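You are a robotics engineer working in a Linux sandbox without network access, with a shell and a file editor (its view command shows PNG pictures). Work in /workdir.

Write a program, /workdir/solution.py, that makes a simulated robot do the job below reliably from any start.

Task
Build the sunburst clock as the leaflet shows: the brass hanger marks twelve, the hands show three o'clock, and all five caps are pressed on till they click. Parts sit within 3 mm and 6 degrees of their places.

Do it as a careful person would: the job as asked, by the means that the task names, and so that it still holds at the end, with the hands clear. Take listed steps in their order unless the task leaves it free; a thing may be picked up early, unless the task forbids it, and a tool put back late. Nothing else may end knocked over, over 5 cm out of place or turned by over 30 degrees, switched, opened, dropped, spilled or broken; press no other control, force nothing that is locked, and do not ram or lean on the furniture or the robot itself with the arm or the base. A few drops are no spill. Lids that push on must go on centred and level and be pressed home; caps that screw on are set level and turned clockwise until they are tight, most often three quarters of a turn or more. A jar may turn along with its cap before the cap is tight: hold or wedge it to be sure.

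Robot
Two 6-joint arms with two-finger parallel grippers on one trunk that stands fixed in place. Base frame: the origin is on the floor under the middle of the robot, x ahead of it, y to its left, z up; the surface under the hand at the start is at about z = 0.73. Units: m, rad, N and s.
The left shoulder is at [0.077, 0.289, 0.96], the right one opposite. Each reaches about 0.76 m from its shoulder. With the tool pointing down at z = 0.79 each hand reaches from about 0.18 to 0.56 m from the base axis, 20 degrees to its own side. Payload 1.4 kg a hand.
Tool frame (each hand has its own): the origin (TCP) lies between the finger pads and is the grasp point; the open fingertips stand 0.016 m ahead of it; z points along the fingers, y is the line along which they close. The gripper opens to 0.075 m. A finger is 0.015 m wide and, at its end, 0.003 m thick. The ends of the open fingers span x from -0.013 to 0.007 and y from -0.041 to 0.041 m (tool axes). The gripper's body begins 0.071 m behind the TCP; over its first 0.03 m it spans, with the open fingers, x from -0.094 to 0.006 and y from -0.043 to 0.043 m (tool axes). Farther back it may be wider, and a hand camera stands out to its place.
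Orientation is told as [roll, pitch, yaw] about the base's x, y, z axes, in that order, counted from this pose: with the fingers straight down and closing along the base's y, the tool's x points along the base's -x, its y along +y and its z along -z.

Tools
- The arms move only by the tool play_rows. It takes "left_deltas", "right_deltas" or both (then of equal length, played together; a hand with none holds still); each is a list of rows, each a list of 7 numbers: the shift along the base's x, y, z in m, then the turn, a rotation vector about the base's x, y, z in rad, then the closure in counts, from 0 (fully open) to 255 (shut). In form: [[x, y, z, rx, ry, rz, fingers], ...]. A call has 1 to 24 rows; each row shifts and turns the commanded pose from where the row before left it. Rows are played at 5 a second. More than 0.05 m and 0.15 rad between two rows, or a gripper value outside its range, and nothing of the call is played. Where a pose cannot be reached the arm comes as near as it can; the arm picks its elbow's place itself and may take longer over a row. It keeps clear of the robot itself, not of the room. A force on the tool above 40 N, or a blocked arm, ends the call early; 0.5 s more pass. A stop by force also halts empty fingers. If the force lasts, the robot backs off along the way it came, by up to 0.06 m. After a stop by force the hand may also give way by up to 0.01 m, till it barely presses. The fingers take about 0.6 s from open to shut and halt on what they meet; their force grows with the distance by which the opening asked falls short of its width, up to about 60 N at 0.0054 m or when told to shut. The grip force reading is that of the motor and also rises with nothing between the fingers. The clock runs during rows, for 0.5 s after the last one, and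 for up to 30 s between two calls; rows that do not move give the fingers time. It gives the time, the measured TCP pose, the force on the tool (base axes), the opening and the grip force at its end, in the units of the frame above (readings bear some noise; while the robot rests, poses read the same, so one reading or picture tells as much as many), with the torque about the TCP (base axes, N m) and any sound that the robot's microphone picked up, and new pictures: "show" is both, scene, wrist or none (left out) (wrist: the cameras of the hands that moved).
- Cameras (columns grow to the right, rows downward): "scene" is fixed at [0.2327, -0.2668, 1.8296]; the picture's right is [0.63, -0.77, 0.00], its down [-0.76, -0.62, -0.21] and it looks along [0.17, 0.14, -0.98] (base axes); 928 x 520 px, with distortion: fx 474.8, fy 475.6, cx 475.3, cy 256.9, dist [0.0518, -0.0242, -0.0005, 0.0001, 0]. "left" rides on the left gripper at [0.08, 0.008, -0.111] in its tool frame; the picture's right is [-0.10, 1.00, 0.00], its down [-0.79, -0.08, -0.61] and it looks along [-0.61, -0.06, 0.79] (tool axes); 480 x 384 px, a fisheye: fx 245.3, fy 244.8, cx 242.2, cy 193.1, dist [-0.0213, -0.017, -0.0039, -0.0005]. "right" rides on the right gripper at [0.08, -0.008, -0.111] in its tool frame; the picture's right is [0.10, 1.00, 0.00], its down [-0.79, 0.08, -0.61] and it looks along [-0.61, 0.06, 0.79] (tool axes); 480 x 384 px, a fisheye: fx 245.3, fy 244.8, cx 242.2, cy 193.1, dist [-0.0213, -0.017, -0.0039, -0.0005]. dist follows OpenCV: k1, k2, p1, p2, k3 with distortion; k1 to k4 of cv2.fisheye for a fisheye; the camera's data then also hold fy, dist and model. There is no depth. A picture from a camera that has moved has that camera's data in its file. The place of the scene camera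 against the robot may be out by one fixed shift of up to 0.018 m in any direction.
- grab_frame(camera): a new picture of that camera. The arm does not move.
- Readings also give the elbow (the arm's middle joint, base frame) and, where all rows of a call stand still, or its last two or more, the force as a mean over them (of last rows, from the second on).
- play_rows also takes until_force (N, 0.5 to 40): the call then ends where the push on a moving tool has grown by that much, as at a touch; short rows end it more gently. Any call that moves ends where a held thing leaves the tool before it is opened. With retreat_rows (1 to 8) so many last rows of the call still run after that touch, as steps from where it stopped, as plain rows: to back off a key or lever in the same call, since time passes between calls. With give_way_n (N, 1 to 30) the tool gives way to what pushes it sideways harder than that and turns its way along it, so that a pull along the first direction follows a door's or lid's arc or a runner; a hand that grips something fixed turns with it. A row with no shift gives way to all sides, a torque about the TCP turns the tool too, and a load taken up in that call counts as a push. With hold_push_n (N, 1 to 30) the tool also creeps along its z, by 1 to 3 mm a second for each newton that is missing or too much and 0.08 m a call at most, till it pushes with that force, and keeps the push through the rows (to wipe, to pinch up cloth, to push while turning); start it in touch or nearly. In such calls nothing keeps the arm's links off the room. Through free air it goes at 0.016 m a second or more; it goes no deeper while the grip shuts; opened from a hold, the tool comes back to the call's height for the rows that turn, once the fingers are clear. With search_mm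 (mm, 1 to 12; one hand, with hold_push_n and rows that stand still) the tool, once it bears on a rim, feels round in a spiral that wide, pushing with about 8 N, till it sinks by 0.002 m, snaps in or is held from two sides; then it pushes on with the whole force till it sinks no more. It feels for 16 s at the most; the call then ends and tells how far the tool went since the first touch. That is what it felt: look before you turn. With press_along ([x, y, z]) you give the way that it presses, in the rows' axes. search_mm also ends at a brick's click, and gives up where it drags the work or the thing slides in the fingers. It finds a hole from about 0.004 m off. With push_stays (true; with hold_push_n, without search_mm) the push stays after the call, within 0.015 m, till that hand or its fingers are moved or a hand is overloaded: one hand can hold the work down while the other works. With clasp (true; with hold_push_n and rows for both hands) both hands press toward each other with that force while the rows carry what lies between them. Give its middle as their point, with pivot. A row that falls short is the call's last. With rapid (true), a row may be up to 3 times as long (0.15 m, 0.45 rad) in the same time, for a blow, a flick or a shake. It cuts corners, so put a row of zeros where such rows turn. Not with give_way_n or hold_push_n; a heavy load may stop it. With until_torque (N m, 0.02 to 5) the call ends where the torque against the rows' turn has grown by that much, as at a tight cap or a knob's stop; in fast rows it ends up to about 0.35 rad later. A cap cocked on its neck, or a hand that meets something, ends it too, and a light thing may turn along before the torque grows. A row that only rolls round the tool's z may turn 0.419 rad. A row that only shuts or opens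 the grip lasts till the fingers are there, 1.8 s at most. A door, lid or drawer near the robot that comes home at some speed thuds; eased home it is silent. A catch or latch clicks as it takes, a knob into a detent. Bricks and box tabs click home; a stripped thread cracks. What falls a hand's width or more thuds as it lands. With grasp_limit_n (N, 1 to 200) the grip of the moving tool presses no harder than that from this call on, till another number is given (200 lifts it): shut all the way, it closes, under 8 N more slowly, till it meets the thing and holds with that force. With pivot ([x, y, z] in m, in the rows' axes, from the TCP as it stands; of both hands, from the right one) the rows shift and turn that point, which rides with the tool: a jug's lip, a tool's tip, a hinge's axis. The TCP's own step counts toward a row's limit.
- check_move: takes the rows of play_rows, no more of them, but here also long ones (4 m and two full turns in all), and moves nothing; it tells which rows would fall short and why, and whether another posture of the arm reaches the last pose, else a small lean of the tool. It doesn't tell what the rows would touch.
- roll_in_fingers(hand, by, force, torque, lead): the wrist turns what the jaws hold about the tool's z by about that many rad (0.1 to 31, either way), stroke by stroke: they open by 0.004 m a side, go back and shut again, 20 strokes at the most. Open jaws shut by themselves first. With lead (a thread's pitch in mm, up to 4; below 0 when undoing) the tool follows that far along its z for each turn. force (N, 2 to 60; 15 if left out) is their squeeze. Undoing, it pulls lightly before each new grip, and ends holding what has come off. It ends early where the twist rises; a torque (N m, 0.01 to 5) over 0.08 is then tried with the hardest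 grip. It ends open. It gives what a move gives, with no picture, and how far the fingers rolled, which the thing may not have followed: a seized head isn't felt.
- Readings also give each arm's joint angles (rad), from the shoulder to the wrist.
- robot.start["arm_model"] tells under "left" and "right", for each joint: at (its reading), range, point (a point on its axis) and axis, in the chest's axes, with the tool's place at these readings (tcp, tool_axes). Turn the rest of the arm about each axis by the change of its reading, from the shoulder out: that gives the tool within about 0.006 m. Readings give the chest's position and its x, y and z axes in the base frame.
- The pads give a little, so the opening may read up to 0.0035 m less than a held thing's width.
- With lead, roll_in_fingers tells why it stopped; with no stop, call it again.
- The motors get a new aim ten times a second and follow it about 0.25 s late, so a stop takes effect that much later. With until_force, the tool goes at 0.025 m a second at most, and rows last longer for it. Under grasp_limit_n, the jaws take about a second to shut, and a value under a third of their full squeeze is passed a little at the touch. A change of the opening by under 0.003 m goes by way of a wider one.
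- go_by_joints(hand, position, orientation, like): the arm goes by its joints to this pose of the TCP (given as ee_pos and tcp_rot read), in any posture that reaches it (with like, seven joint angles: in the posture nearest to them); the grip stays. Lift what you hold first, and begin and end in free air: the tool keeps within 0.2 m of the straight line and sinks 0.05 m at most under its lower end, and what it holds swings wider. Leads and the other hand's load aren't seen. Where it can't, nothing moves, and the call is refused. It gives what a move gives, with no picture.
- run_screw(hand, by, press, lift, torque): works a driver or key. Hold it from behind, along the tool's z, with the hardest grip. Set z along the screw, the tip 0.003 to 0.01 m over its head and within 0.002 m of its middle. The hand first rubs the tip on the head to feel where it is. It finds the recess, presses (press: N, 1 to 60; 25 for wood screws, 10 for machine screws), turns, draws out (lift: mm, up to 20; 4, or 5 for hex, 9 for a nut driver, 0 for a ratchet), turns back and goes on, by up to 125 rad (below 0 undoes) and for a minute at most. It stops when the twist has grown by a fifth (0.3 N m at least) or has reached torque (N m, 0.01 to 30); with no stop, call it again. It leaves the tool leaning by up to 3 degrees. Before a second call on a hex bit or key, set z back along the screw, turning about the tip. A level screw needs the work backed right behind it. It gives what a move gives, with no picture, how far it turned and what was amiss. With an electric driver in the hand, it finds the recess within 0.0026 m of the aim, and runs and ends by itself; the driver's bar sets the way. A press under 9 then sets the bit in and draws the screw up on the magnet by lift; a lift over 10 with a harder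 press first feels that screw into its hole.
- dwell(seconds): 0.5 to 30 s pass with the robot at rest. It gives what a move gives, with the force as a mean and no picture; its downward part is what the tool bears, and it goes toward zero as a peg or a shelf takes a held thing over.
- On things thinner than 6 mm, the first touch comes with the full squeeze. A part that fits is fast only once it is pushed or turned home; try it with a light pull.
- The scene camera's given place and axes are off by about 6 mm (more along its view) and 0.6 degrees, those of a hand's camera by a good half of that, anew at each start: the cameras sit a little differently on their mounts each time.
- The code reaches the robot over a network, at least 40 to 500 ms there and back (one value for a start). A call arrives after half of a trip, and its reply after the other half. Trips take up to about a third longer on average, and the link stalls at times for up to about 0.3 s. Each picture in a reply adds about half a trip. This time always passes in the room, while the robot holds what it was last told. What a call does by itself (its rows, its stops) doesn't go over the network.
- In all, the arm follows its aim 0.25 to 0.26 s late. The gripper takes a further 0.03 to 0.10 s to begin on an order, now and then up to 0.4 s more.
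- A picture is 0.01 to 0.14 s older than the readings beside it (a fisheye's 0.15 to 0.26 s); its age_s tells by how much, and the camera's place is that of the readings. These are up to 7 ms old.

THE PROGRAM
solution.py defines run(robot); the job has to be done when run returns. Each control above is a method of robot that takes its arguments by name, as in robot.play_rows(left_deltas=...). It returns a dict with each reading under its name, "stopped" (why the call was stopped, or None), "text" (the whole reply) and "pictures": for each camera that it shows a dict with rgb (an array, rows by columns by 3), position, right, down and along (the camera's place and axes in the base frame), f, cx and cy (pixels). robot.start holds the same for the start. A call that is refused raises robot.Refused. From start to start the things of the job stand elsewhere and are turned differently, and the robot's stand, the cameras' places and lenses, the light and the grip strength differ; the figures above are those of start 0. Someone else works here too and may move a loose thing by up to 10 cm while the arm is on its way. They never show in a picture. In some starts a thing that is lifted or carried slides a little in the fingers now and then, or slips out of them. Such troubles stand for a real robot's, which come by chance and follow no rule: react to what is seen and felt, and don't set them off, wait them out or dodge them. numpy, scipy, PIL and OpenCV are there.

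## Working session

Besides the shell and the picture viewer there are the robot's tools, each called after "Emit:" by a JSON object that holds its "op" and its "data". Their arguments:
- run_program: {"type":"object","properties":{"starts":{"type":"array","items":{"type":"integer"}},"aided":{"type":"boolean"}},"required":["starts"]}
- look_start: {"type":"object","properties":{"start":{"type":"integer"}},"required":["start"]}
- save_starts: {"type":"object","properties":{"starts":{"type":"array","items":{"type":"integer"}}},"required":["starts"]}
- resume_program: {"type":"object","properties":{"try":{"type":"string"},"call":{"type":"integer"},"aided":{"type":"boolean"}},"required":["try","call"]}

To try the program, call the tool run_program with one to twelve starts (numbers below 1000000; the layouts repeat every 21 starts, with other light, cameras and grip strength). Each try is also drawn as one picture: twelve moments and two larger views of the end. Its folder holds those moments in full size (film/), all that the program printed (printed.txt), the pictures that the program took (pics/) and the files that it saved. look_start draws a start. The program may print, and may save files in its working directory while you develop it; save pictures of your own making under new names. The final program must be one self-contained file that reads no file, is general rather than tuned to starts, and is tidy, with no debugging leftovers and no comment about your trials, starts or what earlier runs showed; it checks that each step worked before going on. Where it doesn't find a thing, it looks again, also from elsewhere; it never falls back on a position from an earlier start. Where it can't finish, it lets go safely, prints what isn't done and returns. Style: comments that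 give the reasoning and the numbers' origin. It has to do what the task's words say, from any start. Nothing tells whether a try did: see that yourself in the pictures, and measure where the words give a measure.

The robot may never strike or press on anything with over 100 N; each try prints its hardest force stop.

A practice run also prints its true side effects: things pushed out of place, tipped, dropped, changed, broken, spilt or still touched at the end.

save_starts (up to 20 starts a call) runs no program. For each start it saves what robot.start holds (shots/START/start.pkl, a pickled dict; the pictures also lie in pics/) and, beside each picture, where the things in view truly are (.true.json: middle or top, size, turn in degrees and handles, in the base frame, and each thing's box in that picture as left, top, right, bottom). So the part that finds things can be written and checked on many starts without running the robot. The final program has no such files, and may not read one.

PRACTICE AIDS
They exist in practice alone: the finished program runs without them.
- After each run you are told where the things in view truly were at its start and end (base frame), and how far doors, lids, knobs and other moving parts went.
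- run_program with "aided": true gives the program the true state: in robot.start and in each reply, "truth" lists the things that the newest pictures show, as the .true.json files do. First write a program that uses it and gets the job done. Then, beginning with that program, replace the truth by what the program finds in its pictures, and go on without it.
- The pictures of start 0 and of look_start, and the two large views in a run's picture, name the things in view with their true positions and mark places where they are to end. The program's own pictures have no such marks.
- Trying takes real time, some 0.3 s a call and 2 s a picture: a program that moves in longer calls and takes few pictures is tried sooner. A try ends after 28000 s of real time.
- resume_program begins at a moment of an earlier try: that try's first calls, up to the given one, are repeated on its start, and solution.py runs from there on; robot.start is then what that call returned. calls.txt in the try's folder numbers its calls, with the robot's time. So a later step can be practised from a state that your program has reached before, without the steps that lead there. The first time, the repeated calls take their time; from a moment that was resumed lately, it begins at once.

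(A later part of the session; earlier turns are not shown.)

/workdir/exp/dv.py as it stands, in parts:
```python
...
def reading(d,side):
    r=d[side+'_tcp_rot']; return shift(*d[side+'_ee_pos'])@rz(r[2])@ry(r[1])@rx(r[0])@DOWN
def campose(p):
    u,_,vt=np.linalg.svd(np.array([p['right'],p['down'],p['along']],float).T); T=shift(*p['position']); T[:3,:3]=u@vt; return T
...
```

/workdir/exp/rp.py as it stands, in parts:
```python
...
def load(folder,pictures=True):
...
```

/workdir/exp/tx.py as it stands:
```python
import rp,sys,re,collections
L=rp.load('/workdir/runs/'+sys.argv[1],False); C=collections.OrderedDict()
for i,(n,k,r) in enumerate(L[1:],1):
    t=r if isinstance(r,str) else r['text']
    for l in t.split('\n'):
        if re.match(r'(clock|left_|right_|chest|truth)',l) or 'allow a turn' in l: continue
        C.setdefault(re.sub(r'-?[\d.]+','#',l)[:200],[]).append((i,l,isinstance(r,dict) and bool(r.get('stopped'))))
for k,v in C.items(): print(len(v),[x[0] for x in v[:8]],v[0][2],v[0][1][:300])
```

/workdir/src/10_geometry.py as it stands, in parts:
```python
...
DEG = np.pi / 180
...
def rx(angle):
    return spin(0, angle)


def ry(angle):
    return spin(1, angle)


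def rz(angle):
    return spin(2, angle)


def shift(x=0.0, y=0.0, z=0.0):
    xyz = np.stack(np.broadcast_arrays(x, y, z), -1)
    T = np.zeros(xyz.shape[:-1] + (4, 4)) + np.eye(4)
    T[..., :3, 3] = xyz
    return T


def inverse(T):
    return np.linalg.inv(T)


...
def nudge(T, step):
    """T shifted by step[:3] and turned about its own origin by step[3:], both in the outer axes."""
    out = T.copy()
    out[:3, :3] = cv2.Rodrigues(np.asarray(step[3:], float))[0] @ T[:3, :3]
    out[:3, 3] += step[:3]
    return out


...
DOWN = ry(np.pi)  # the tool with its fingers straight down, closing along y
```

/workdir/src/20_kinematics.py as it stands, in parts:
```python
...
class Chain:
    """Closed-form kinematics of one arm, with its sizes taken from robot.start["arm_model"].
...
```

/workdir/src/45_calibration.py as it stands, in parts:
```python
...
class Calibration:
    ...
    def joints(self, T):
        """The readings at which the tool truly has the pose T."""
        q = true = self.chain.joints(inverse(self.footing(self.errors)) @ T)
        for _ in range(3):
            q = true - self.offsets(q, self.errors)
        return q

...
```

View /workdir/runs/017_start66/film.png

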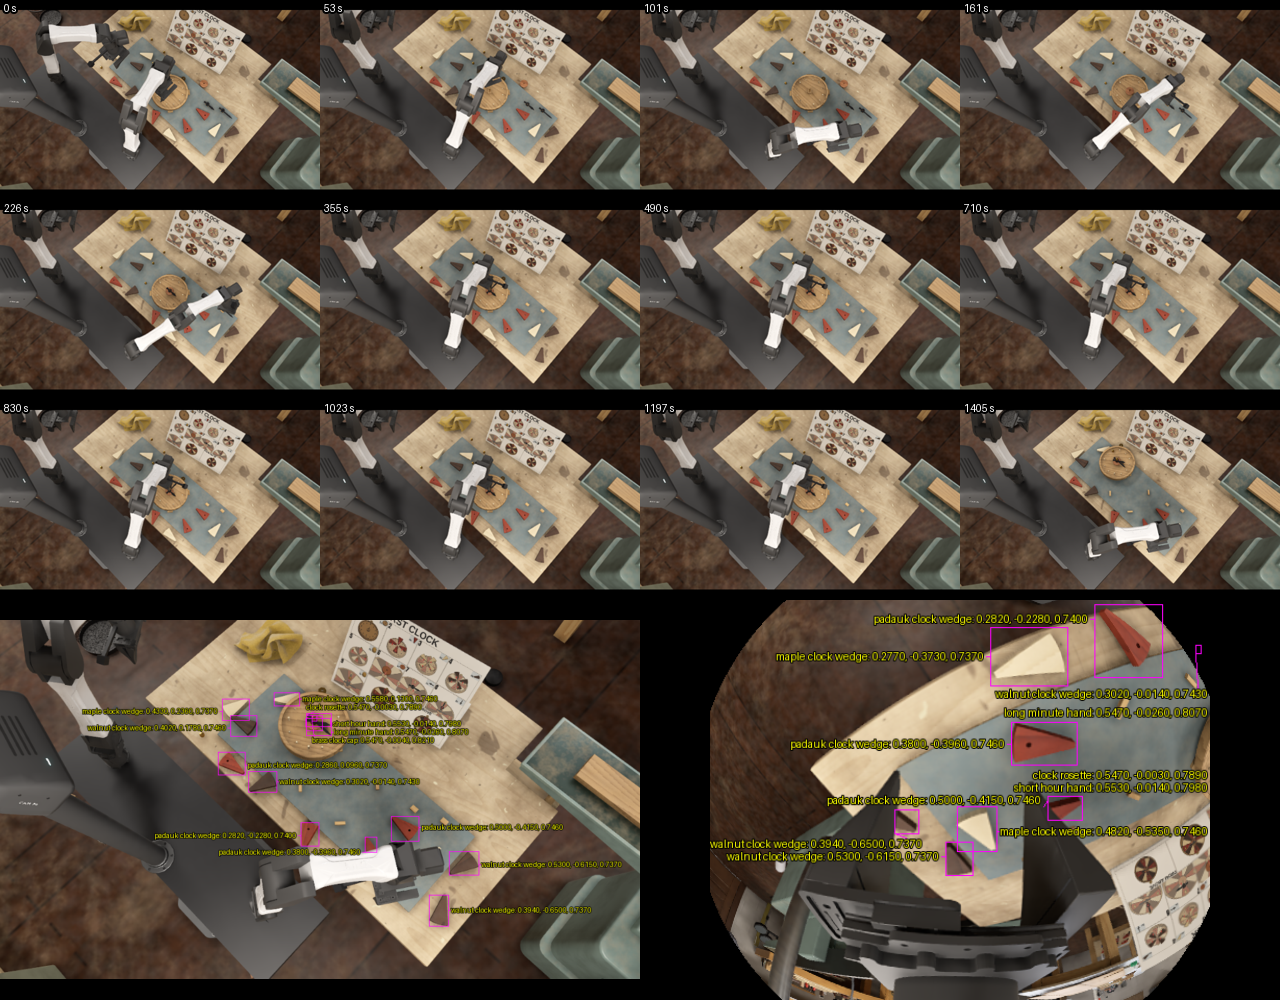

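```bash
cd /workdir; grep -E "PICK|FIT|LAY|try|seat|pressed|TROUBLE|down|gripped|slot|DRAG" runs/017_start66/log.txt | cut -c1-140 | sed -n '19,75p'; cd exp; python3 tx.py 017_start66
```

```text
150|285    try [1. 0.] sunk 1.27 tips 8.47 [ 1.6 -0.  14.1  0.3 -0.6 -0.2] [-0.8, 0.3, 2.2]
161|304    try [0.3 1. ] sunk 3.73 tips 4.41 [-0.1  0.5 11.7 -0.4  0.5 -0. ] [-3.3, -0.5, 1.7]
162|306    down 0.91
166|311    seat 0.51 [ 0.8  0.6 -1.4  0.3  0.1  0.5] tint 0.63 perched 0.08 [  1.7   1.5  14.4 -46.9  30.3  17.2]
166|311 PICK cap [408.4 -38.  744.4] right cost 0.22 direct fine lean 0.0 turn 75.0 w 13.0 27.0
175|329    gripped 13.9 [ 0.4 -0.2 -1.1]
177|331 FIT cap on the arbor 0.12
187|348    try [0. 0.] sunk 1.55 tips -3.93 [ 0.9  0.4  4.8 -0.2 -0.4  0. ] [4.2, 2.2, 1.2]
193|357    try [0. 0.] sunk 0.31 tips -4.1 [ 1.1  0.5  6.1  0.2 -0.2 -0. ] [-3.4, -2.1, 2.2]
198|364    try [0. 0.] sunk 3.44 tips -6.83 [-0.  -0.   3.  -0.2  0.2  0. ] [-2.5, -0.6, 1.9]
199|365    down 2.58
200|367    pressed 8 1.01 [ 0.1 -0.7 -1. ] [1.0, 0.9, 10.8] False
201|369    pressed 15 -1.41 [ 1.1 -0.7  1.4] [-1.4, -0.1, 16.2] False
202|371    pressed 22 -3.19 [ 1.4 -1.   3.2] [-3.1, 0.1, 23.3] False
203|373    pressed 30 -14.01 [ 5.3  0.  14. ] [-0.1, 0.1, 28.3] False
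207|379    seat 0.73 [ 0.1  0.4  1.5 -0.  -0.1 -0. ] tint 0.87 perched 0.8 [ 1.  -1.6  5.5  0.4 -0.1 -0. ]
207|379 PICK cap [ 465.2 -190.5  812.4] right cost 0.24 direct fine lean 0.0 turn 75.0 w 13.0 27.0
216|395    gripped 13.9 [-0.9 -0.4 -2. ]
218|397 FIT cap on the arbor 0.12
236|427    try [0. 0.] sunk 0.95 tips -2.34 [ 0.7 -0.9  5.4 -0.1 -0.3  0. ] [5.2, 1.0, 3.3]
249|447    try [0. 0.] sunk 1.47 tips -3.29 [ 0.8 -1.5  4.9  0.2  0.2  0.1] [-2.1, -1.3, 5.7]
267|476    try [0. 0.] sunk 1.3 tips -4.15 [ 1.8 -2.1  5.1 -0.5 -0.2 -0. ] [-3.7, -2.9, 1.1]
285|504    try [1. 0.] sunk 1.26 tips -4.13 [ 1.6 -2.   5.1 -0.3 -0.2  0.1] [-2.8, -3.4, 0.9]
303|532    try [0.3 1. ] sunk 1.51 tips -4.26 [ 2.  -1.8  4.9 -0.5 -0.2  0.1] [6.1, 0.7, 2.0]
321|560    try [-0.8  0.6] sunk 0.9 tips -3.61 [ 2.  -1.9  5.5 -0.4 -0.3  0. ] [7.5, 0.7, 0.7]
339|589    try [-0.8 -0.6] sunk 1.29 tips -3.91 [ 1.5 -2.   5.1 -0.1 -0.4  0.2] [3.2, -0.7, 0.6]
357|617    try [ 0.3 -1. ] sunk 1.21 tips -3.87 [ 1.8 -1.8  5.2  0.1 -0.4  0.1] [7.1, 1.2, 2.4]
375|645    try [2. 0.] sunk 0.73 tips -3.36 [ 1.1 -2.3  5.7 -0.8  0.6 -0.3] [5.5, -0.3, 2.3]
393|673    try [1.2 1.6] sunk 0.97 tips -3.51 [ 1.3 -2.1  5.4 -0.6  0.3 -0.4] [5.6, 0.8, 1.2]
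411|701    try [-0.4  1.9] sunk 1.29 tips -3.77 [ 2.  -1.9  5.1 -1.   0.2 -0.1] [4.5, -0.8, 1.0]
429|729    try [-1.8  0.9] sunk 0.45 tips -2.89 [ 2.2 -3.1  5.9 -0.9 -0.5 -0.3] [6.6, -1.2, 1.3]
447|757    try [-1.8 -0.9] sunk 0.33 tips -2.51 [ 1.8 -2.   6.1 -0.6 -0.3  0.1] [7.1, 0.0, 2.1]
465|785    try [-0.4 -1.9] sunk 0.64 tips -2.42 [ 2.1 -1.8  5.8 -0.5  0.  -0.2] [8.0, 1.3, 1.1]
473|797    try [ 1.2 -1.6] sunk 1.34 tips -3.03 [ 1.8 -1.9  5.1 -0.8  0.5 -0. ] [0.4, -2.7, 0.7]
476|802 TROUBLE the right arm stopped: stopped in row 5 (right hand): the held thing left the tool; the commanded pose is now the measured o
480|806 PICK cap [ 464.8 -190.2  813.2] right cost 0.24 direct fine lean 0.0 turn 75.0 w 13.0 27.0
487|819    gripped 13.9 [0.9 0.5 0.2]
489|821 FIT cap on the arbor 0.12
497|834    try [0. 0.] sunk 2.04 tips -5.68 [ 0.5 -0.4  4.4 -0.   0.3 -0.3] [-1.0, -2.0, 3.6]
515|862    try [0. 0.] sunk 1.26 tips -6.48 [ 1.6 -2.1  5.1 -0.1 -0.4 -0.1] [-3.1, -3.9, 1.0]
533|890    try [0. 0.] sunk 1.35 tips -6.44 [ 2.1 -1.7  5.  -0.1 -0.3  0.1] [6.4, -0.2, 0.0]
551|918    try [1. 0.] sunk 1.51 tips -6.53 [ 1.1 -2.   4.9 -0.2  0.2 -0. ] [-2.4, -4.3, -0.4]
569|946    try [0.3 1. ] sunk 1.77 tips -6.79 [ 1.5 -1.9  4.6 -0.4 -0.1 -0.1] [-2.9, -2.7, -1.8]
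587|975    try [-0.8  0.6] sunk 1.65 tips -6.56 [ 2.  -1.5  4.7 -0.3 -0.5 -0.2] [7.0, 0.5, 0.3]
605|1003    try [-0.8 -0.6] sunk 1.17 tips -5.99 [ 1.3 -1.9  5.2 -0.3 -0.6  0.1] [-1.8, -3.1, -0.3]
623|1030    try [ 0.3 -1. ] sunk 1.05 tips -5.71 [ 1.6 -1.8  5.4 -0.4 -0.6 -0. ] [-3.8, -3.4, 0.2]
641|1058    try [2. 0.] sunk 1.16 tips -5.85 [ 1.5 -1.9  5.2 -0.2 -0.6  0.1] [-2.8, -3.7, -0.2]
659|1086    try [1.2 1.6] sunk 1.32 tips -5.92 [ 1.5 -1.7  5.1 -0.2 -0.6 -0.1] [-1.8, -3.7, 0.6]
677|1114    try [-0.4  1.9] sunk 1.67 tips -6.23 [ 1.8 -2.1  4.7 -0.8 -1.1 -0.4] [0.1, -3.4, -0.6]
695|1142    try [-1.8  0.9] sunk 1.07 tips -5.43 [ 1.3 -1.9  5.3 -0.6 -0.8 -0. ] [-2.7, -4.4, 0.1]
713|1170    try [-1.8 -0.9] sunk 1.02 tips -5.27 [ 1.8 -2.   5.4 -0.3 -1.2  0. ] [0.5, -1.7, 0.1]
731|1198    try [-0.4 -1.9] sunk 0.84 tips -4.56 [ 2.1 -1.7  5.6 -0.  -1.3  0.1] [5.3, 0.1, 1.2]
739|1210    try [ 1.2 -1.6] sunk 0.82 tips -4.45 [ 2.3 -1.7  5.6 -0.1 -1.1  0. ] [3.1, -2.0, 2.5]
742|1215 LAY cap [408. -16. 739.] cost 1.15 onward 10.0 spare 49.66
743|1221 TROUBLE the right arm stopped: stopped in row 24 (right hand): the held thing left the tool; the commanded pose is now the measured
747|1225 PICK cap [538.1  23.5 744.4] right cost 0.78 direct fine lean 22.0 turn -30.0 w 13.0 27.0
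750|1232 PICK cap [291.8 243.9 735.5] right cost 1.09 direct fine lean 28.0 turn -75.0 w 13.0 27.0
197 [5, 7, 9, 11, 13, 15, 17, 19] False taken
3 [201, 249, 497] False heard: snap
2 [219, 488] False heard: pop
3 [476, 743, 800] True stopped in row 5 (right hand): the held thing left the tool; the commanded pose is now the measured one
5 [805, 810, 815, 820, 825] False right hand out of reach, approached as far as the arm can: row 8 (row 8: the arm would meet the robot's body; short by 0.002 m and 0.087 rad)
```

```bash
cd /workdir; grep -E "PICK|FIT|LAY|try|seat|pressed|TROUBLE|down|gripped|slot|DRAG|hover" runs/017_start24/log.txt | cut -c1-135 | head -75; cd exp; python3 tx.py 017_start24
```

```text
46|80 PICK padauk wedge [ 378.3 -403.2  745.5] right cost 0.52 direct fine lean 0.0 turn 0.0 w 43.0 57.0
55|107    gripped 42.6 [-1.2 -0.2  0.4]
57|109 FIT padauk wedge at 3 0.18
71|131    hover [ 0.6 -0.6  2.5 -0.8  0.4  0.1]
72|133    try [0. 0.] sunk -0.0 tips 10.76 [ 0.1  2.3 19.3  0.4  0.6  0.1] [6.9, 2.1, 2.4]
87|155    hover [ 0.2 -0.1  1.1  0.5  0.1 -0.1]
88|157    try [0. 0.] sunk 3.1 tips 5.28 [ 0.   0.7 16.2  0.5  0.2  0.1] [-1.1, -0.9, 1.7]
89|159    down 1.09
93|163    seat 0.57 [ 0.3 -0.5  1.7 -0.8  0.1  0.2] tint 0.93 perched 0.25 [  1.9   3.6  19.2 -12.5  41.7  -1.6]
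93|163 PICK padauk wedge [287.7 106.5 736.6] right cost 0.3 direct fine lean 7.0 turn 0.0 w 43.0 57.0
104|184    gripped 41.5 [-1.  -1.9 -2.3]
106|186 FIT padauk wedge at 12 0.39
112|200    hover [-0.2  0.3  0.4  0.7  0.2  0.3]
113|202    try [0. 0.] sunk 4.17 tips 10.18 [-0.1  0.6 15.1  0.7  0.1 -0. ] [-5.8, -1.5, 1.0]
114|204    down 0.78
118|208    seat 0.75 [ 0.7 -0.4  0.6 -0.3 -0.3  0.2] tint 0.94 perched 0.55 [  1.7  -1.4  21.5   1.9 -17.8  -0.8]
118|208 PICK cap [408.8 -38.1 744.8] right cost 0.21 direct fine lean 0.0 turn 75.0 w 13.0 27.0
129|230    gripped 13.9 [-0.6 -0.2  0.1]
131|232 FIT cap at 3 0.15
138|244    hover [ 0.3 -0.5 -0.2 -0.3  0.5  0.1]
139|246    try [0. 0.] sunk 2.51 tips -8.61 [ 0.1 -0.5  3.7 -0.2  0.3  0.1] [7.9, 1.4, 1.7]
140|247    down 3.11
141|249    pressed 8 1.54 [ 0.2 -0.2 -1.5] [-1.3, -1.4, 10.1] False
142|251    pressed 15 -0.69 [ 0.8 -0.6  0.7] [-0.4, -1.0, 16.3] False
143|252    pressed 22 -3.24 [ 1.4 -0.5  3.2] [-2.5, -0.1, 24.6] False
144|254    pressed 30 -9.56 [5.1 0.1 9.6] [1.5, -0.2, 31.0] False
148|260    seat 0.58 [0.1 0.5 0.5 0.  0.  0. ] tint 0.64 perched 0.45 [  0.2   0.9   7.1  43.3 -11.5  -0.1]
148|260 PICK cap [537.7  23.  745.3] right cost 0.78 direct fine lean 22.0 turn -30.0 w 13.0 27.0
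159|279    gripped 0.0 [-6.6 -4.4 -7.8]
159|279 TROUBLE the fingers missed the cap
162|282 PICK cap [537.4  21.9 746.2] right cost 0.74 direct fine lean 15.0 turn 30.0 w 13.0 27.0
166|290 PICK cap [293.  244.7 736.1] right cost 1.09 direct fine lean 28.0 turn -75.0 w 13.0 27.0
174|308    gripped 13.9 [-0.4 -1.6 -1.9]
176|309 FIT cap at 12 0.1
183|322    hover [ 0.2  0.5  1.7 -0.7 -0.7 -0.4]
184|324    try [0. 0.] sunk 5.63 tips -4.55 [ 0.1  2.4  0.6  0.3 -0.4  0.2] [-6.7, 0.8, 2.3]
185|325    down 0.62
186|327    pressed 8 -2.89 [-0.3 -1.3  2.9] [3.8, 0.6, 11.3] False
187|329    pressed 15 -5.43 [ 0.8 -0.9  5.4] [-4.3, -0.9, 18.0] False
188|330    pressed 22 -11.15 [ 3.8 -0.1 11.2] [-0.5, -0.8, 24.2] False
189|332 TROUBLE the right arm stopped: stopped in row 6 (right hand): the arm was blocked (hand on something outside); the commanded po
194|338 PICK cap [ 543.5 -192.8  783.4] right cost 0.3 direct fine lean 0.0 turn 75.0 w 13.0 27.0
197|345 PICK cap [656.4 151.4 735.8] left cost 5.8   lean 34.0 turn 15.0 w 13.0 27.0
209|372    gripped 0.6 [-3.8  0.7 -4.9]
209|372 TROUBLE the fingers missed the cap
212|374 PICK cap [656.3 152.8 736.1] left cost 5.93   lean 34.0 turn -15.0 w 13.0 27.0
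215|380 PICK cap [666.1 152.2 736.6] left cost 6.16   lean 40.0 turn -15.0 w 13.0 27.0
224|395    gripped 13.9 [-1.3  0.6  0.5]
226|396 LAY cap [488.   0. 739.] cost 1.23 onward 0.42 spare 52.15
232|408 PICK cap [490.4  -1.3 744.9] right cost 0.63 direct fine lean 0.0 turn 15.0 w 13.0 27.0
236|422 PICK cap [492.5  -1.3 744.3] right cost 0.34 direct fine lean 0.0 turn 45.0 w 13.0 27.0
244|434    gripped 13.9 [0.4 0.2 0.6]
246|436 FIT cap at 12 0.23
263|462    hover [ 4.9 -4.   6.7  0.2 -1.2 -0.1]
264|464    try [0. 0.] sunk -6.07 tips 0.35 [ 5.6 -4.8 12.3 -0.2 -1.4 -0.6] [-2.7, -4.8, 7.5]
281|488    hover [ -5.9  -3.   -4.3   0.2   1.2 -12.3]
282|490    try [0. 0.] sunk 0.94 tips -8.43 [ 0.4 -0.5  5.3 -0.6 -0.2 -0.3] [9.7, 2.4, 5.0]
286|496 TROUBLE the right arm stopped: stopped in row 5 (right hand): the force on the tool passed its limit at 40 N (the readings are 
291|501 PICK cap [ 548.  -189.2  785.1] right cost 0.32 direct fine lean 0.0 turn 75.0 w 13.0 27.0
300|520    gripped 13.9 [0.6 0.1 0.6]
302|522 FIT cap at 12 0.16
318|544    hover [ 0.3  0.3  1.2  0.2 -0.2  0. ]
319|546    try [0. 0.] sunk 2.15 tips -6.32 [ 1.9  0.8  4.1  0.3 -0.7  0. ] [2.5, 1.6, 0.4]
328|557    hover [ 0.6  0.4  2.1  0.7 -0.1  0.1]
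329|559    try [0. 0.] sunk 1.69 tips -8.01 [-0.1  0.1  4.6  0.6  0.3  0.1] [-12.4, -3.3, 2.0]
337|568    hover [-0.4 -0.1  2.2  0.2 -0.5  0.2]
338|570    try [0. 0.] sunk -1.1 tips -6.47 [-0.2 -0.4  7.3  0.1 -0.6  0.2] [-7.7, -3.7, 5.2]
348|583    hover [ 1.   0.7  1.1 16.9  3.8  0.1]
349|585    try [1. 0.] sunk -3.21 tips -2.72 [-0.6  2.5  9.5 -0.4 -1.2  1.2] [-10.6, -7.2, 3.3]
366|608    hover [-0.1  0.8  1.4  0.3  0.2  0. ]
367|610    try [0.3 1. ] sunk 0.15 tips -5.81 [ 2.7  1.6  6.1  0.5 -0.5  0. ] [9.8, 4.3, 1.8]
374|619    hover [-0.3  0.8  2.3  0.2  0.3 -0. ]
375|621    try [-0.8  0.6] sunk 0.54 tips -6.35 [ 1.4  1.4  5.7  0.4 -0.2 -0.1] [4.8, 2.3, 3.2]
380|627    hover [-1.  -0.1  1.3  0.4  0.7 -0.5]
381|629    try [-0.8 -0.6] sunk -0.25 tips -6.08 [ 0.3 -0.2  6.5  0.2  0.4 -0.3] [4.9, 2.1, 2.6]
117 [5, 7, 9, 11, 13, 15, 17, 19] False taken
3 [142, 146, 186] False heard: snap
1 [145] False heard: pop
77 [189, 190, 191, 192, 193, 195, 196, 198] True stops so far: 1
1 [189] True stopped in row 6 (right hand): the arm was blocked (hand on something outside); the commanded pose is now the measured one
137 [286, 287, 288, 289, 290, 292, 293, 295] True stops so far: 2, the hardest at 40 N
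3 [286, 468, 469] True stopped in row 5 (right hand): the force on the tool passed its limit at 40 N (the readings are from after the stop); the commanded pose is now the measured one
```

```bash
cd /workdir; grep -E "PICK|FIT|LAY|try|seat|pressed|TROUBLE|down|gripped|slot|DRAG" runs/017_start45/log.txt | cut -c1-128 | head -64; cd exp; python3 tx.py 017_start45 | cut -c1-200
```

```text
46|84 PICK padauk wedge [ 377.7 -402.9  745.7] right cost 0.5 direct fine lean 0.0 turn 0.0 w 43.0 57.0
56|114    gripped 42.6 [-1.3 -0.3  0.4]
58|115 FIT padauk wedge at 3 0.18
64|127    try [0. 0.] sunk 5.42 tips 5.42 [-0.  -0.  13.9 -0.1  0.7 -0.1] [-2.4, -0.3, 1.2]
65|129    down 0.14
69|133    seat 0.74 [-0.4  0.5  0.8  0.7  0.1 -0.1] tint 0.91 perched 0.34 [  1.    0.4  17.9 -17.3 -48.    4. ]
69|133 PICK padauk wedge [286.5 106.9 737.5] right cost 0.29 direct fine lean 7.0 turn 0.0 w 43.0 57.0
78|151    gripped 41.3 [0.5 1.1 0.8]
80|154 FIT padauk wedge at 12 0.39
88|171    try [0. 0.] sunk 9.29 tips 2.06 [-0.6 -0.2 10.  -0.6 -0.2  0.2] [-13.0, -3.1, 0.9]
89|173    down 1.25
93|177    seat 0.78 [ 0.1  0.2  0.5 -0.3 -0.4  0. ] tint 0.95 perched 0.58 [  1.    0.6  19.9   5.3 -17.9   0.1]
93|177 PICK padauk wedge [ 502.3 -424.3  745.1] right cost 0.39 direct fine lean 0.0 turn 0.0 w 43.0 57.0
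103|197    gripped 42.6 [ 1.8 -0.1  1.7]
105|199 FIT padauk wedge at 6 0.33
113|216    try [0. 0.] sunk 5.28 tips 4.2 [-0.5  0.1 14.   0.2  0.3  0.1] [-1.7, 0.7, 1.8]
114|218    down 0.1
118|222    seat 0.65 [ 0.4 -0.3  0.2  0.3 -0.9  0.5] tint 0.94 perched 0.25 [-3.6  2.7 23.3 43.  19.9 -5.5]
118|222 PICK maple wedge [ 473.2 -534.8  746.4] right cost 0.25 direct fine lean 0.0 turn 0.0 w 43.0 57.0
128|241 TROUBLE the right arm stopped: stopped in row 1 (right hand): the held thing left the tool; the commanded pose is now th
132|245 PICK maple wedge [ 277.7 -361.9  736.5] right cost 0.25 direct fine lean 0.0 turn 0.0 w 43.0 57.0
139|259    gripped 42.4 [ 0.4 -0.8  0.6]
141|261 LAY maple wedge [ 424. -400.  739.] cost 0.91 onward 0.19 spare 63.03
147|273 PICK maple wedge [ 423.6 -399.8  745.5] right cost 0.19 direct fine lean 0.0 turn 0.0 w 43.0 57.0
157|289    gripped 42.4 [ 0.4 -0.1  0.6]
159|291 FIT maple wedge at 4 0.25
164|301    slot 8.49 [1.  0.4 0.8]
168|306    try [0. 0.] sunk -0.44 tips 1.76 [-0.2  0.1  6.7  0.1 -0.3 -0.3] [-1.6, -0.9, 4.3]
175|316    try [0. 0.] sunk 0.86 tips 1.53 [-1.3  1.3  5.4  0.3  0.3  0. ] [-1.6, -0.4, 4.3]
180|322    try [0. 0.] sunk 0.62 tips 1.74 [-0.5  0.4  5.7  0.1  0.   0.1] [-7.3, -1.6, 4.2]
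186|330    try [1. 0.] sunk 1.12 tips 1.37 [-0.2  1.4  5.2  0.3 -0.1  0. ] [-5.1, 0.1, 4.3]
191|337    try [0.3 1. ] sunk 0.04 tips 2.38 [ 0.7  1.4  6.3  0.4 -0.3 -0. ] [-0.9, 0.6, 4.0]
199|347    try [-0.8  0.6] sunk 0.64 tips 1.83 [-1.9  1.1  5.7  0.1  0.3 -0. ] [-3.9, -0.9, 4.6]
209|362    try [-0.8 -0.6] sunk 0.78 tips 1.56 [-1.7  0.8  5.5  0.1  0.1 -0.2] [-5.1, -0.7, 3.0]
215|370    try [ 0.3 -1. ] sunk 0.32 tips 2.09 [-0.3 -0.3  6.   0.4  0.4  0.1] [4.7, 0.7, 3.5]
220|377    try [2. 0.] sunk 0.41 tips 1.87 [ 2.   0.6  5.9  0.  -0.   0.1] [-3.8, -1.0, 5.0]
226|385    try [1.2 1.6] sunk 0.79 tips 1.71 [0.5 1.7 5.5 0.1 0.3 0.2] [-4.8, -1.4, 3.5]
234|397    try [-0.4  1.9] sunk 0.9 tips 1.69 [-0.2  1.6  5.4  0.1  0.4 -0. ] [-3.4, 0.3, 4.3]
239|403    try [-1.8  0.9] sunk 0.97 tips 1.57 [-2.2  0.6  5.3  0.6  0.1 -0.1] [-4.8, -1.5, 2.3]
246|414    try [-1.8 -0.9] sunk 0.28 tips 1.96 [-1.9 -0.5  6.   0.2 -0.6  0. ] [0.5, 0.1, 2.7]
259|435    try [-0.4 -1.9] sunk 0.56 tips 1.98 [-1.9 -1.3  5.7  0.  -0.3  0. ] [-4.4, -1.6, 3.9]
265|443    try [ 1.2 -1.6] sunk 0.52 tips 1.89 [ 0.5 -0.8  5.8  0.3 -0.4 -0.1] [4.8, 1.6, 2.1]
268|446 LAY maple wedge [ 424. -400.  739.] cost 0.92 onward 0.19 spare 63.03
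275|460 PICK maple wedge [ 423.4 -397.2  745.5] right cost 0.19 direct fine lean 0.0 turn 0.0 w 43.0 57.0
284|474    gripped 44.2 [ 3.5 -2.3  2.8]
286|476 LAY maple wedge [ 424. -400.  739.] cost 0.68 onward 0.19 spare 63.03
292|486 PICK maple wedge [ 422.7 -397.8  745.5] right cost 0.19 direct fine lean 0.0 turn 0.0 w 43.0 57.0
299|497    gripped 41.6 [-0.9 -1.1  0.8]
301|499 LAY maple wedge [ 424. -400.  739.] cost 0.68 onward 0.19 spare 63.03
307|508 PICK maple wedge [ 423.6 -399.6  745.5] right cost 0.19 direct fine lean 0.0 turn 0.0 w 43.0 57.0
314|519    gripped 41.9 [-0.2 -0.6  0.3]
316|521 FIT maple wedge at 4 0.25
321|533    slot 8.6 [ 0.6 -0.2  0.7]
326|540    try [0. 0.] sunk 0.02 tips 1.59 [-0.6  0.4  6.3  0.4 -0.3 -0.3] [-6.9, -1.7, 4.1]
332|549    try [0. 0.] sunk 1.0 tips 1.34 [-0.9  0.8  5.3  0.  -0.2 -0.1] [-3.3, -0.5, 3.7]
336|553    try [0. 0.] sunk 0.76 tips 1.59 [-1.2  1.6  5.5  0.5  0.1 -0. ] [3.9, 1.4, 2.5]
344|565    try [1. 0.] sunk 0.75 tips 1.61 [-0.9  1.1  5.6  0.1  0.8  0. ] [-1.5, -0.4, 1.9]
349|573    try [0.3 1. ] sunk 0.17 tips 2.16 [-0.4  1.6  6.1  0.2  0.4 -0.2] [-5.9, -1.6, 4.5]
355|581    try [-0.8  0.6] sunk 0.24 tips 2.24 [-1.5  1.4  6.1 -0.1  0.6 -0.3] [-6.4, -2.1, 3.1]
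361|589    try [-0.8 -0.6] sunk 0.18 tips 2.2 [-1.7 -0.5  6.1  0.2 -0.4 -0. ] [0.3, -1.2, 1.9]
369|602    try [ 0.3 -1. ] sunk 0.53 tips 2.19 [-1.1  0.2  5.8  0.1 -0.2 -0.1] [1.1, -0.4, 2.5]
380|618    try [2. 0.] sunk 0.99 tips 1.46 [0.4 1.6 5.3 0.5 0.1 0.1] [-2.1, 1.0, 2.8]
388|630    try [1.2 1.6] sunk 0.32 tips 2.02 [ 1.4  1.6  6.  -0.4  0.4 -0.2] [0.8, 0.7, 3.4]
399|646    try [-0.4  1.9] sunk -0.08 tips 2.77 [-1.   1.5  6.4 -0.4  0.  -0.3] [0.6, 0.8, 1.9]
233 [5, 7, 9, 11, 13, 15, 17, 19] False taken
2 [128, 846] True stopped in row 1 (right hand): the held thing left the tool; the commanded pose is now the measured one
1 [829] False right hand out of reach, approached as far as the arm can: row 3 (row 3: the arm can't take that pose from this posture; short by 0.006 m and 0.017 rad)
2 [909, 910] True stops so far: 1, the hardest at 40 N
2 [909, 910] True stopped in row 2 (right hand): the force on the tool passed its limit at 40 N (the readings are from after the stop); the commanded pose is now the measured one
```

```bash
cd /workdir; sed -n '/PICK cap \[537.7/,/TROUBLE/p' runs/017_start24/log.txt | cut -c1-130; sed -n '/PICK cap \[656.4/,/TROUBLE/p' runs/017_start24/log.txt | cut -c1-130; sed -n '/PICK minute/,/gripped/p' runs/017_start66/log.txt | cut -c1-130;  sed -n '/FIT padauk wedge at 3/,/try/p' runs/017_start24/log.txt | grep -v load| cut -c1-130
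```

```text
148|260 PICK cap [537.7  23.  745.3] right cost 0.78 direct fine lean 22.0 turn -30.0 w 13.0 27.0
151|265     look 0.62 93 [ 0.1 -1.6  0.5 -0.1 -0.   0. ]
151|265    postures [537.4  21.9 746.2] [82.4 82.5 61.8 54.9 61.6 34.  47.5 54.2 78.5 53.4 32.4]
151|265    seen cap 0.83 [-0.2 -1.2  0.9 -0.3 -0.5 -0. ]
151|265       miss [1.4 7.  1.7]
152|268       miss [-1.7  0.1 -0.5]
153|269       miss [-0.6  0.1 -2.2]
154|271       miss [-1.  -0.5  2.6]
155|273       miss [-4.3 -2.9 -5.4]
156|274       miss [-0.4 -0.2  2.6]
157|276       miss [-2.3 -1.4 -2.3]
159|279    gripped 0.0 [-6.6 -4.4 -7.8]
159|279 TROUBLE the fingers missed the cap
197|345 PICK cap [656.4 151.4 735.8] left cost 5.8   lean 34.0 turn 15.0 w 13.0 27.0
202|360     look 0.72 49 [-0.9 -0.4 -1.1 -0.   0.2  0. ]
202|360    postures [656.3 152.8 736.1] [65.6 60.3 38.1 52.6 39.7 53.3 61.6 60.2 56.5 30.4 58.5]
202|360    seen cap 0.66 [-0.   1.3  0.3 -0.5 -0.5 -0. ]
202|360       miss [ 0.9 -2.1  3.1]
203|362       miss [-1.1 -0.   2.4]
204|364       miss [-3.7  0.6 -4.2]
205|365       miss [-2.2  0.2 -1.2]
206|367       miss [-0.9 -0.1 -1.2]
207|369       miss [-3.2  0.5 -4.7]
209|372    gripped 0.6 [-3.8  0.7 -4.9]
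209|372 TROUBLE the fingers missed the cap
100|196 PICK minute hand [ 597.2 -499.8  750. ] right cost 1.55 direct fine lean 28.0 turn -15.0 w 22.84 36.84
104|207     look 0.77 41 [-1.5 -1.4  0.3 -0.3  0.1 -0. ]
104|207    seen minute hand 0.59 [ 1.7 -5.1 -2.5 -0.1 -0.5 -0.1]
104|207       miss [ 5.2 -5.2 -5. ]
105|210       miss [ 2.3 -1.5  4.3]
106|212       miss [ 0.4 -0.9  3.1]
107|213       miss [-3.4  0.8 -7.3]
108|215       miss [ 1.3 -0.5  4.9]
109|217       miss [ 0.6 -0.2  1.9]
110|219       miss [-1.2  0.3 -3. ]
112|223    gripped 20.7 [-0.8  0.1 -2.5]
57|109 FIT padauk wedge at 3 0.18
59|113     look 0.62 326 [-0.9  1.  -0.4  0.1  0.2 -0. ]
59|113       miss [ 1.5  1.  -1.9]
60|115       miss [2.2 0.6 0.1]
61|117       miss [-0.4  0.   0.3]
62|117     look 0.65 321 [-0.6  0.4 -0.4  0.   0.1  0. ]
62|117       miss [-0.8  0.8  0.4]
63|119       miss [-0.4  0.6  0.3]
64|121       miss [-0.4 -0.5  0.2]
65|123       miss [ 0.6  0.2 -0.6]
66|125       miss [-2.8 -0.3 -1. ]
67|125     look 0.64 329 [-0.1  0.6 -0.5 -0.   0.  -0.1]
67|125       miss [-3.2 -0.6 -0.8]
68|127       miss [-2.1  0.   0.5]
69|130       miss [ 1.4  0.9 -0.3]
70|131       miss [-0.1  0.4 -0.6]
71|131     look 0.6 328 [-0.6  0.4 -0.4  0.   0.1  0. ]
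71|131    hover [ 0.6 -0.6  2.5 -0.8  0.4  0.1]
72|133    try [0. 0.] sunk -0.0 tips 10.76 [ 0.1  2.3 19.3  0.4  0.6  0.1] [6.9, 2.1, 2.4]
```

```bash
cd /workdir
cat > exp/j1.py <<'E'
from dv import *
def track(folder):
    """per play_rows call: side, joint commands (rows), motor angles before, after"""
    L=rp.load('/workdir/runs/'+folder,False); st=L[0][2]; ch={s:Chain(st,s) for s in('left','right')}
    cmd={s:None for s in ch}; last=st; out=[]
    for i,(n,k,r) in enumerate(L[1:],1):
        if isinstance(r,str) or 'right_ee_pos' not in r: continue
        if n=='go_by_joints':
            o=k['orientation']; cmd[k['hand']]=shift(*k['position'])@rz(o[2])@ry(o[1])@rx(o[0])@DOWN
        elif n=='play_rows':
            for s in ch:
                if s+'_deltas' in k:
                    if r['stopped'] or 'out of reach' in r['text']: cmd[s]=None
                    if cmd[s] is None: continue
                    C=[cmd[s]]
                    for row in k[s+'_deltas']: C.append(nudge(C[-1],np.array(row[:6])))
                    cmd[s]=C[-1]
                    out.append(dict(i=i,side=s,C=ch[s].joints(np.array(C))/DEG,a=ch[s].joints(reading(last,s))/DEG,b=ch[s].joints(reading(r,s))/DEG,r=r,k=k,dt=r['clock']-last['clock']))
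        last=r
    return out,ch
if __name__=='__main__':
    T,ch=track(sys.argv[1]); lo,hi=map(int,sys.argv[2:4])
    for t in T:
        if lo<=t['i']<=hi: print(t['i'],len(t['C'])-1,'dcmd',t['C'][-1]-t['C'][0],'moved',t['b']-t['a'],'lead',t['C'][-1]-t['b'])
    print([t['b'] for t in T if t['i']==hi])
E
cd exp; python3 j1.py 017_start24 149 159; python3 j1.py 017_start66 102 112;  python3 j1.py 017_start24 58 72
```

```text
149 15 dcmd [ 25.25  27.99 -37.14 -12.06   1.01  61.19] moved [ 25.04  26.63 -37.93 -10.86   0.77  61.01] lead [ 0.32  0.44  0.22 -0.81  0.09  0.25]
150 1 dcmd [0. 0. 0. 0. 0. 0.] moved [ 0.02  0.09  0.14 -0.16  0.12  0.02] lead [ 0.3   0.36  0.09 -0.66 -0.03  0.23]
152 5 dcmd [ 0.61 -0.36 -0.09 -0.9   0.85  0.46] moved [ 0.55  0.18 -0.66 -0.87  0.59  0.44] lead [ 0.36 -0.18  0.66 -0.69  0.23  0.25]
153 5 dcmd [-0.3   0.18 -0.66  1.33 -1.04 -0.93] moved [-0.1  -0.01 -0.46  0.85 -0.36 -0.17] lead [ 0.15  0.01  0.46 -0.21 -0.45 -0.51]
154 5 dcmd [ 0.38  1.01  2.48 -3.61  0.95 -0.02] moved [ 0.19  0.87  1.74 -3.04  0.29 -0.11] lead [ 0.34  0.15  1.2  -0.79  0.21 -0.42]
155 5 dcmd [-0.29 -0.15 -2.43  1.93 -0.31  0.88] moved [-0.06 -0.01 -1.79  1.33  0.02  0.28] lead [ 0.11  0.01  0.56 -0.2  -0.12  0.18]
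156 5 dcmd [-0.06 -0.01  1.08 -0.25  0.02 -0.33] moved [ 0.01  0.35  1.04 -0.53 -0.07 -0.06] lead [ 0.05 -0.35  0.61  0.08 -0.02 -0.1 ]
157 5 dcmd [ 0.01  0.35 -1.51  0.75 -0.07 -0.06] moved [-0.01 -0.11 -1.04  0.87  0.1   0.03] lead [ 0.06  0.11  0.14 -0.04 -0.2  -0.18]
158 2 dcmd [-0.11 -0.08  0.25 -0.39  0.04  0.03] moved [-0.17  0.22 -1.08  0.4  -0.09 -0.07] lead [ 0.12 -0.19  1.47 -0.83 -0.07 -0.09]
159 2 dcmd [0. 0. 0. 0. 0. 0.] moved [ 0.   -0.03 -0.33 -0.05  0.03  0.09] lead [ 0.12 -0.16  1.8  -0.78 -0.1  -0.17]
[array([34.64, 67.83, 34.  , 51.9 ,  0.57,  5.68])]
102 18 dcmd [-14.04  12.26  -8.07 -10.36   9.33  46.57] moved [-14.14  12.    -8.9   -9.72   9.37  46.72] lead [-0.15  1.15 -0.12 -0.05  0.34  0.31]
103 1 dcmd [0. 0. 0. 0. 0. 0.] moved [-0.05  0.15  0.39 -0.3  -0.08 -0.13] lead [-0.09  1.   -0.51  0.24  0.41  0.45]
105 5 dcmd [-0.54  0.49  0.51 -2.61 -0.41  0.38] moved [-0.31  1.19 -0.16 -1.71 -0.08  0.43] lead [-0.32  0.3   0.16 -0.66  0.08  0.4 ]
106 5 dcmd [ 0.29 -0.51 -1.55  1.47  0.54 -0.4 ] moved [ 0.    0.03 -0.28 -0.16 -0.02 -0.03] lead [-0.04 -0.24 -1.12  0.97  0.64  0.02]
107 2 dcmd [-0.38  1.59 -0.71  0.06 -0.94  0.5 ] moved [-0.12  0.55 -2.02  1.12 -0.14  0.44] lead [-0.29  0.8   0.19 -0.09 -0.16  0.08]
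108 5 dcmd [ 0.26 -1.01  1.82 -1.54  0.3  -0.94] moved [ 0.07  0.    2.75 -2.24  0.03 -0.46] lead [-0.11 -0.21 -0.74  0.61  0.11 -0.41]
109 5 dcmd [ 0.07  0.   -1.34  1.19  0.03  0.4 ] moved [ 0.04 -0.17 -0.5   0.54 -0.   -0.02] lead [-0.07 -0.04 -1.59  1.27  0.14  0.02]
110 5 dcmd [ 0.04 -0.17 -0.07  0.11 -0.   -0.02] moved [ 0.06 -0.11 -0.86  0.69 -0.02 -0.02] lead [-0.09 -0.1  -0.8   0.68  0.16  0.02]
111 2 dcmd [ 0.06 -0.08  0.4  -0.39  0.04  0.01] moved [ 0.05  0.05 -0.28  0.14 -0.05  0.01] lead [-0.09 -0.23 -0.13  0.15  0.24  0.02]
112 2 dcmd [0. 0. 0. 0. 0. 0.] moved [-0.   -0.04  0.4  -0.21  0.09  0.06] lead [-0.08 -0.2  -0.52  0.36  0.15 -0.04]
[array([-17.08,  69.74,  30.52,  59.6 ,  23.56,  56.53])]
58 17 dcmd [ 24.21  10.43 -20.82  13.05  -0.12  -1.51] moved [ 24.11   9.15 -21.78  13.76  -0.33  -1.29] lead [ 0.17  0.54  0.55 -0.37  0.23 -0.13]
60 5 dcmd [-0.17  0.52 -0.55 -0.54 -0.73 -0.73] moved [-0.26  0.27  0.08 -0.08 -0.2  -0.6 ] lead [ 0.26  0.79 -0.08 -0.83 -0.29 -0.26]
61 5 dcmd [-0.26 -0.8   0.08 -0.37  0.3   0.89] moved [-0.05 -0.06  0.03 -0.75  0.01  0.49] lead [ 0.05  0.06 -0.03 -0.45 -0.01  0.13]
63 5 dcmd [ 0.86 -0.06  0.03  1.05  0.9  -0.75] moved [ 0.54 -0.    0.08  0.17  0.51 -0.58] lead [ 0.37  0.   -0.08  0.43  0.38 -0.04]
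64 5 dcmd [-0.31 -0.    0.08 -0.47 -0.91  0.73] moved [-0.25 -0.   -0.13  0.03 -0.43  0.46] lead [ 0.31 -0.    0.13 -0.07 -0.1   0.23]
65 5 dcmd [-0.25 -0.   -0.13  0.6   0.77 -0.62] moved [-0.06  0.04 -0.15  0.53  0.25 -0.37] lead [ 0.12 -0.04  0.15 -0.    0.43 -0.02]
66 5 dcmd [-0.06  0.04 -0.15 -0.84 -0.29  0.56] moved [-0.04  0.06 -0.2  -0.63  0.    0.27] lead [ 0.1  -0.06  0.2  -0.21  0.13  0.27]
68 5 dcmd [-0.04  1.   -0.2   1.18  0.   -0.59] moved [-0.04  0.3  -0.14  0.39  0.05 -0.23] lead [ 0.1   0.64  0.14  0.58  0.09 -0.09]
69 5 dcmd [-0.04 -0.72 -0.14  0.35  0.05  0.19] moved [-0.01  0.03 -0.2   1.11  0.03 -0.03] lead [ 0.07 -0.1   0.2  -0.18  0.11  0.13]
70 5 dcmd [-0.01  0.03 -0.2  -0.62 -0.52 -0.03] moved [ 0.01  0.04 -0.18 -0.19 -0.16  0.03] lead [ 0.05 -0.12  0.18 -0.62 -0.25  0.07]
72 5 dcmd [ 0.01  0.04  2.14 -2.7   0.33  0.03] moved [-0.02 -0.32  1.09 -2.04  0.1   0.  ] lead [ 0.08  0.24  1.23 -1.28 -0.01  0.09]
[array([ 10.38,  37.96,  82.51,  56.25,  -0.82, -77.85])]
```

```bash
cd /workdir/exp; cat > j2.py <<'E'
from j1 import *
for f in sys.argv[1:]:
    L=rp.load('/workdir/runs/'+f,False); st=L[0][2]; ch={s:Chain(st,s) for s in('left','right')}
    M={s:inverse(reading(st,s))@campose(st['pictures'][s]) for s in ch}; last=st; D=[]
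    for i,(n,k,r) in enumerate(L[1:],1):
        if isinstance(r,str): continue
        if n=='grab_frame':
            s=k['camera']; q=ch[s].joints(campose(r['pictures'][s])@inverse(M[s])); q0=ch[s].joints(reading(last,s)); D.append(np.r_[i,(q-q0)/DEG,q0[2]/DEG])
        elif 'right_ee_pos' in r: last=r
    D=np.array(D); print(f,len(D),'rms',np.sqrt((D[:,1:7]**2).mean(0)))
    print(D[np.argsort(-abs(D[:,1:7]).max(1))[:6]])
L=rp.load('/workdir/runs/017_start24',False)
for i in range(152,160):
    r=L[i][2]; print(i,r['clock'],np.array(r['right_joint angles'])/DEG,r['right_ft_force'],r['right_torque'])
print(L[158][1]); print(L[158][2]['text'][:900])
E
python3 j2.py 017_start24 017_start45 017_start66
```

```text
017_start24 117 rms [0.04 0.11 0.24 0.12 0.15 0.06]
[[166.    -0.03   0.42  -0.9    0.42  -0.25  -0.03  27.91]
 [393.     0.02   0.25  -0.53   0.22  -0.2    0.03  47.2 ]
 [246.    -0.03   0.24  -0.49   0.19  -0.24   0.    35.45]
 [162.    -0.02   0.25  -0.49   0.23   0.03   0.07  30.32]
 [258.     0.     0.23  -0.49   0.18  -0.21   0.06  47.78]
 [212.    -0.08   0.07  -0.4    0.46  -0.01   0.06  29.1 ]]
017_start45 233 rms [0.11 0.07 0.13 0.11 0.15 0.1 ]
[[881.     0.16   0.21  -1.04   0.66   0.01   0.1   33.95]
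 [828.    -0.11   0.1   -0.62   0.11  -0.2   -0.1   13.89]
 [880.     0.21   0.25  -0.42   0.24   0.03   0.14  33.95]
 [412.    -0.4   -0.05  -0.03   0.01  -0.23  -0.18  85.28]
 [132.     0.04  -0.18   0.39  -0.23  -0.02   0.01  38.42]
 [105.     0.     0.08  -0.38   0.37  -0.02  -0.09  70.13]]
017_start66 197 rms [0.05 0.18 0.28 0.14 0.15 0.06]
[[804.     0.02  -0.72   1.36  -0.84   0.02   0.06  16.04]
 [783.    -0.02  -0.45   0.89  -0.45  -0.15   0.1   27.16]
 [814.     0.02  -0.4    0.83  -0.51   0.02   0.05  16.3 ]
 [829.     0.05  -0.35   0.74  -0.37   0.1    0.07  14.46]
 [776.     0.01  -0.35   0.65  -0.28  -0.21  -0.03  31.28]
 [104.     0.     0.28  -0.56   0.44   0.2    0.05  31.46]]
152 268.1 [34.78 66.52  0.   49.9  38.22 90.7   5.67] [3.5, 1.0, 1.1] [-0.01, 0.09, 0.05]
153 269.8 [34.61 66.52  0.   49.39 39.02 90.18  5.39] [-7.6, -5.1, 0.3] [0.01, -0.05, -0.05]
154 271.5 [34.89 67.49  0.   50.82 36.33 90.58  5.39] [8.2, 5.0, 0.5] [0.0, 0.15, -0.01]
155 273.2 [34.78 67.38  0.   49.22 37.47 90.53  5.67] [-6.8, -5.0, 0.5] [0.04, -0.09, 0.07]
156 274.9 [34.78 67.78  0.   50.08 37.01 90.58  5.67] [5.7, 2.6, 0.6] [-0.02, 0.09, -0.02]
157 276.6 [34.78 67.61  0.   49.22 37.82 90.58  5.67] [-7.2, -6.0, -0.9] [0.01, -0.03, 0.0]
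158 277.6 [34.61 67.78  0.   48.19 38.1  90.53  5.61] [-3.0, -1.9, 0.0] [0.03, -0.02, -0.06]
159 279.5 [34.72 67.72  0.   48.01 37.99 90.58  5.67] [-4.8, -2.5, 2.1] [-0.01, -0.03, -0.01]
{'right_deltas': [[0.0011731962809639063, -0.0006283818854876944, -0.0001566409728372964, 0.0018049088555381967, -0.0034567494442829068, -0.0026604228477196184, 163.0], [0.0, 0.0, 0.0, 0.0, 0.0, 0.0, 163.0]]}
clock: 277.6
left_ee_pos: [0.2891, 0.4549, 0.9302]
left_tcp_rot: [-0.014, 0.063, 0.592]
left_ft_force: [-0.2, -0.3, -0.7]
left_torque: [0.07, -0.01, 0.04]
left_width: 0.0751
left_grasp_force: 0.1
left_joint angles: [-0.6, 0.26, 0.0, 1.742, 1.201, 1.559, -0.01]
left_elbow: [0.1322, 0.3499, 1.2151]
right_ee_pos: [0.5327, 0.0299, 0.7708]
right_tcp_rot: [0.038, -0.45, 0.496]
right_ft_force: [-3.0, -1.9, 0.0]
right_torque: [0.03, -0.02, -0.06]
right_width: 0.0267
right_grasp_force: 0.0
right_joint angles: [0.604, 1.183, 0.0, 0.841, 0.665, 1.58, 0.098]
right_elbow: [0.278, -0.1499, 1.0598]
right joints allow a turn about the tool's z of: [1.92, -2.094]
chest position: [-0.0001, 0.0, 0.96]
chest axes: [[1.0, 0.0, 0.0], [0.0, 1.0, 0.0], [0.0, 0.0, 1.0]]
```

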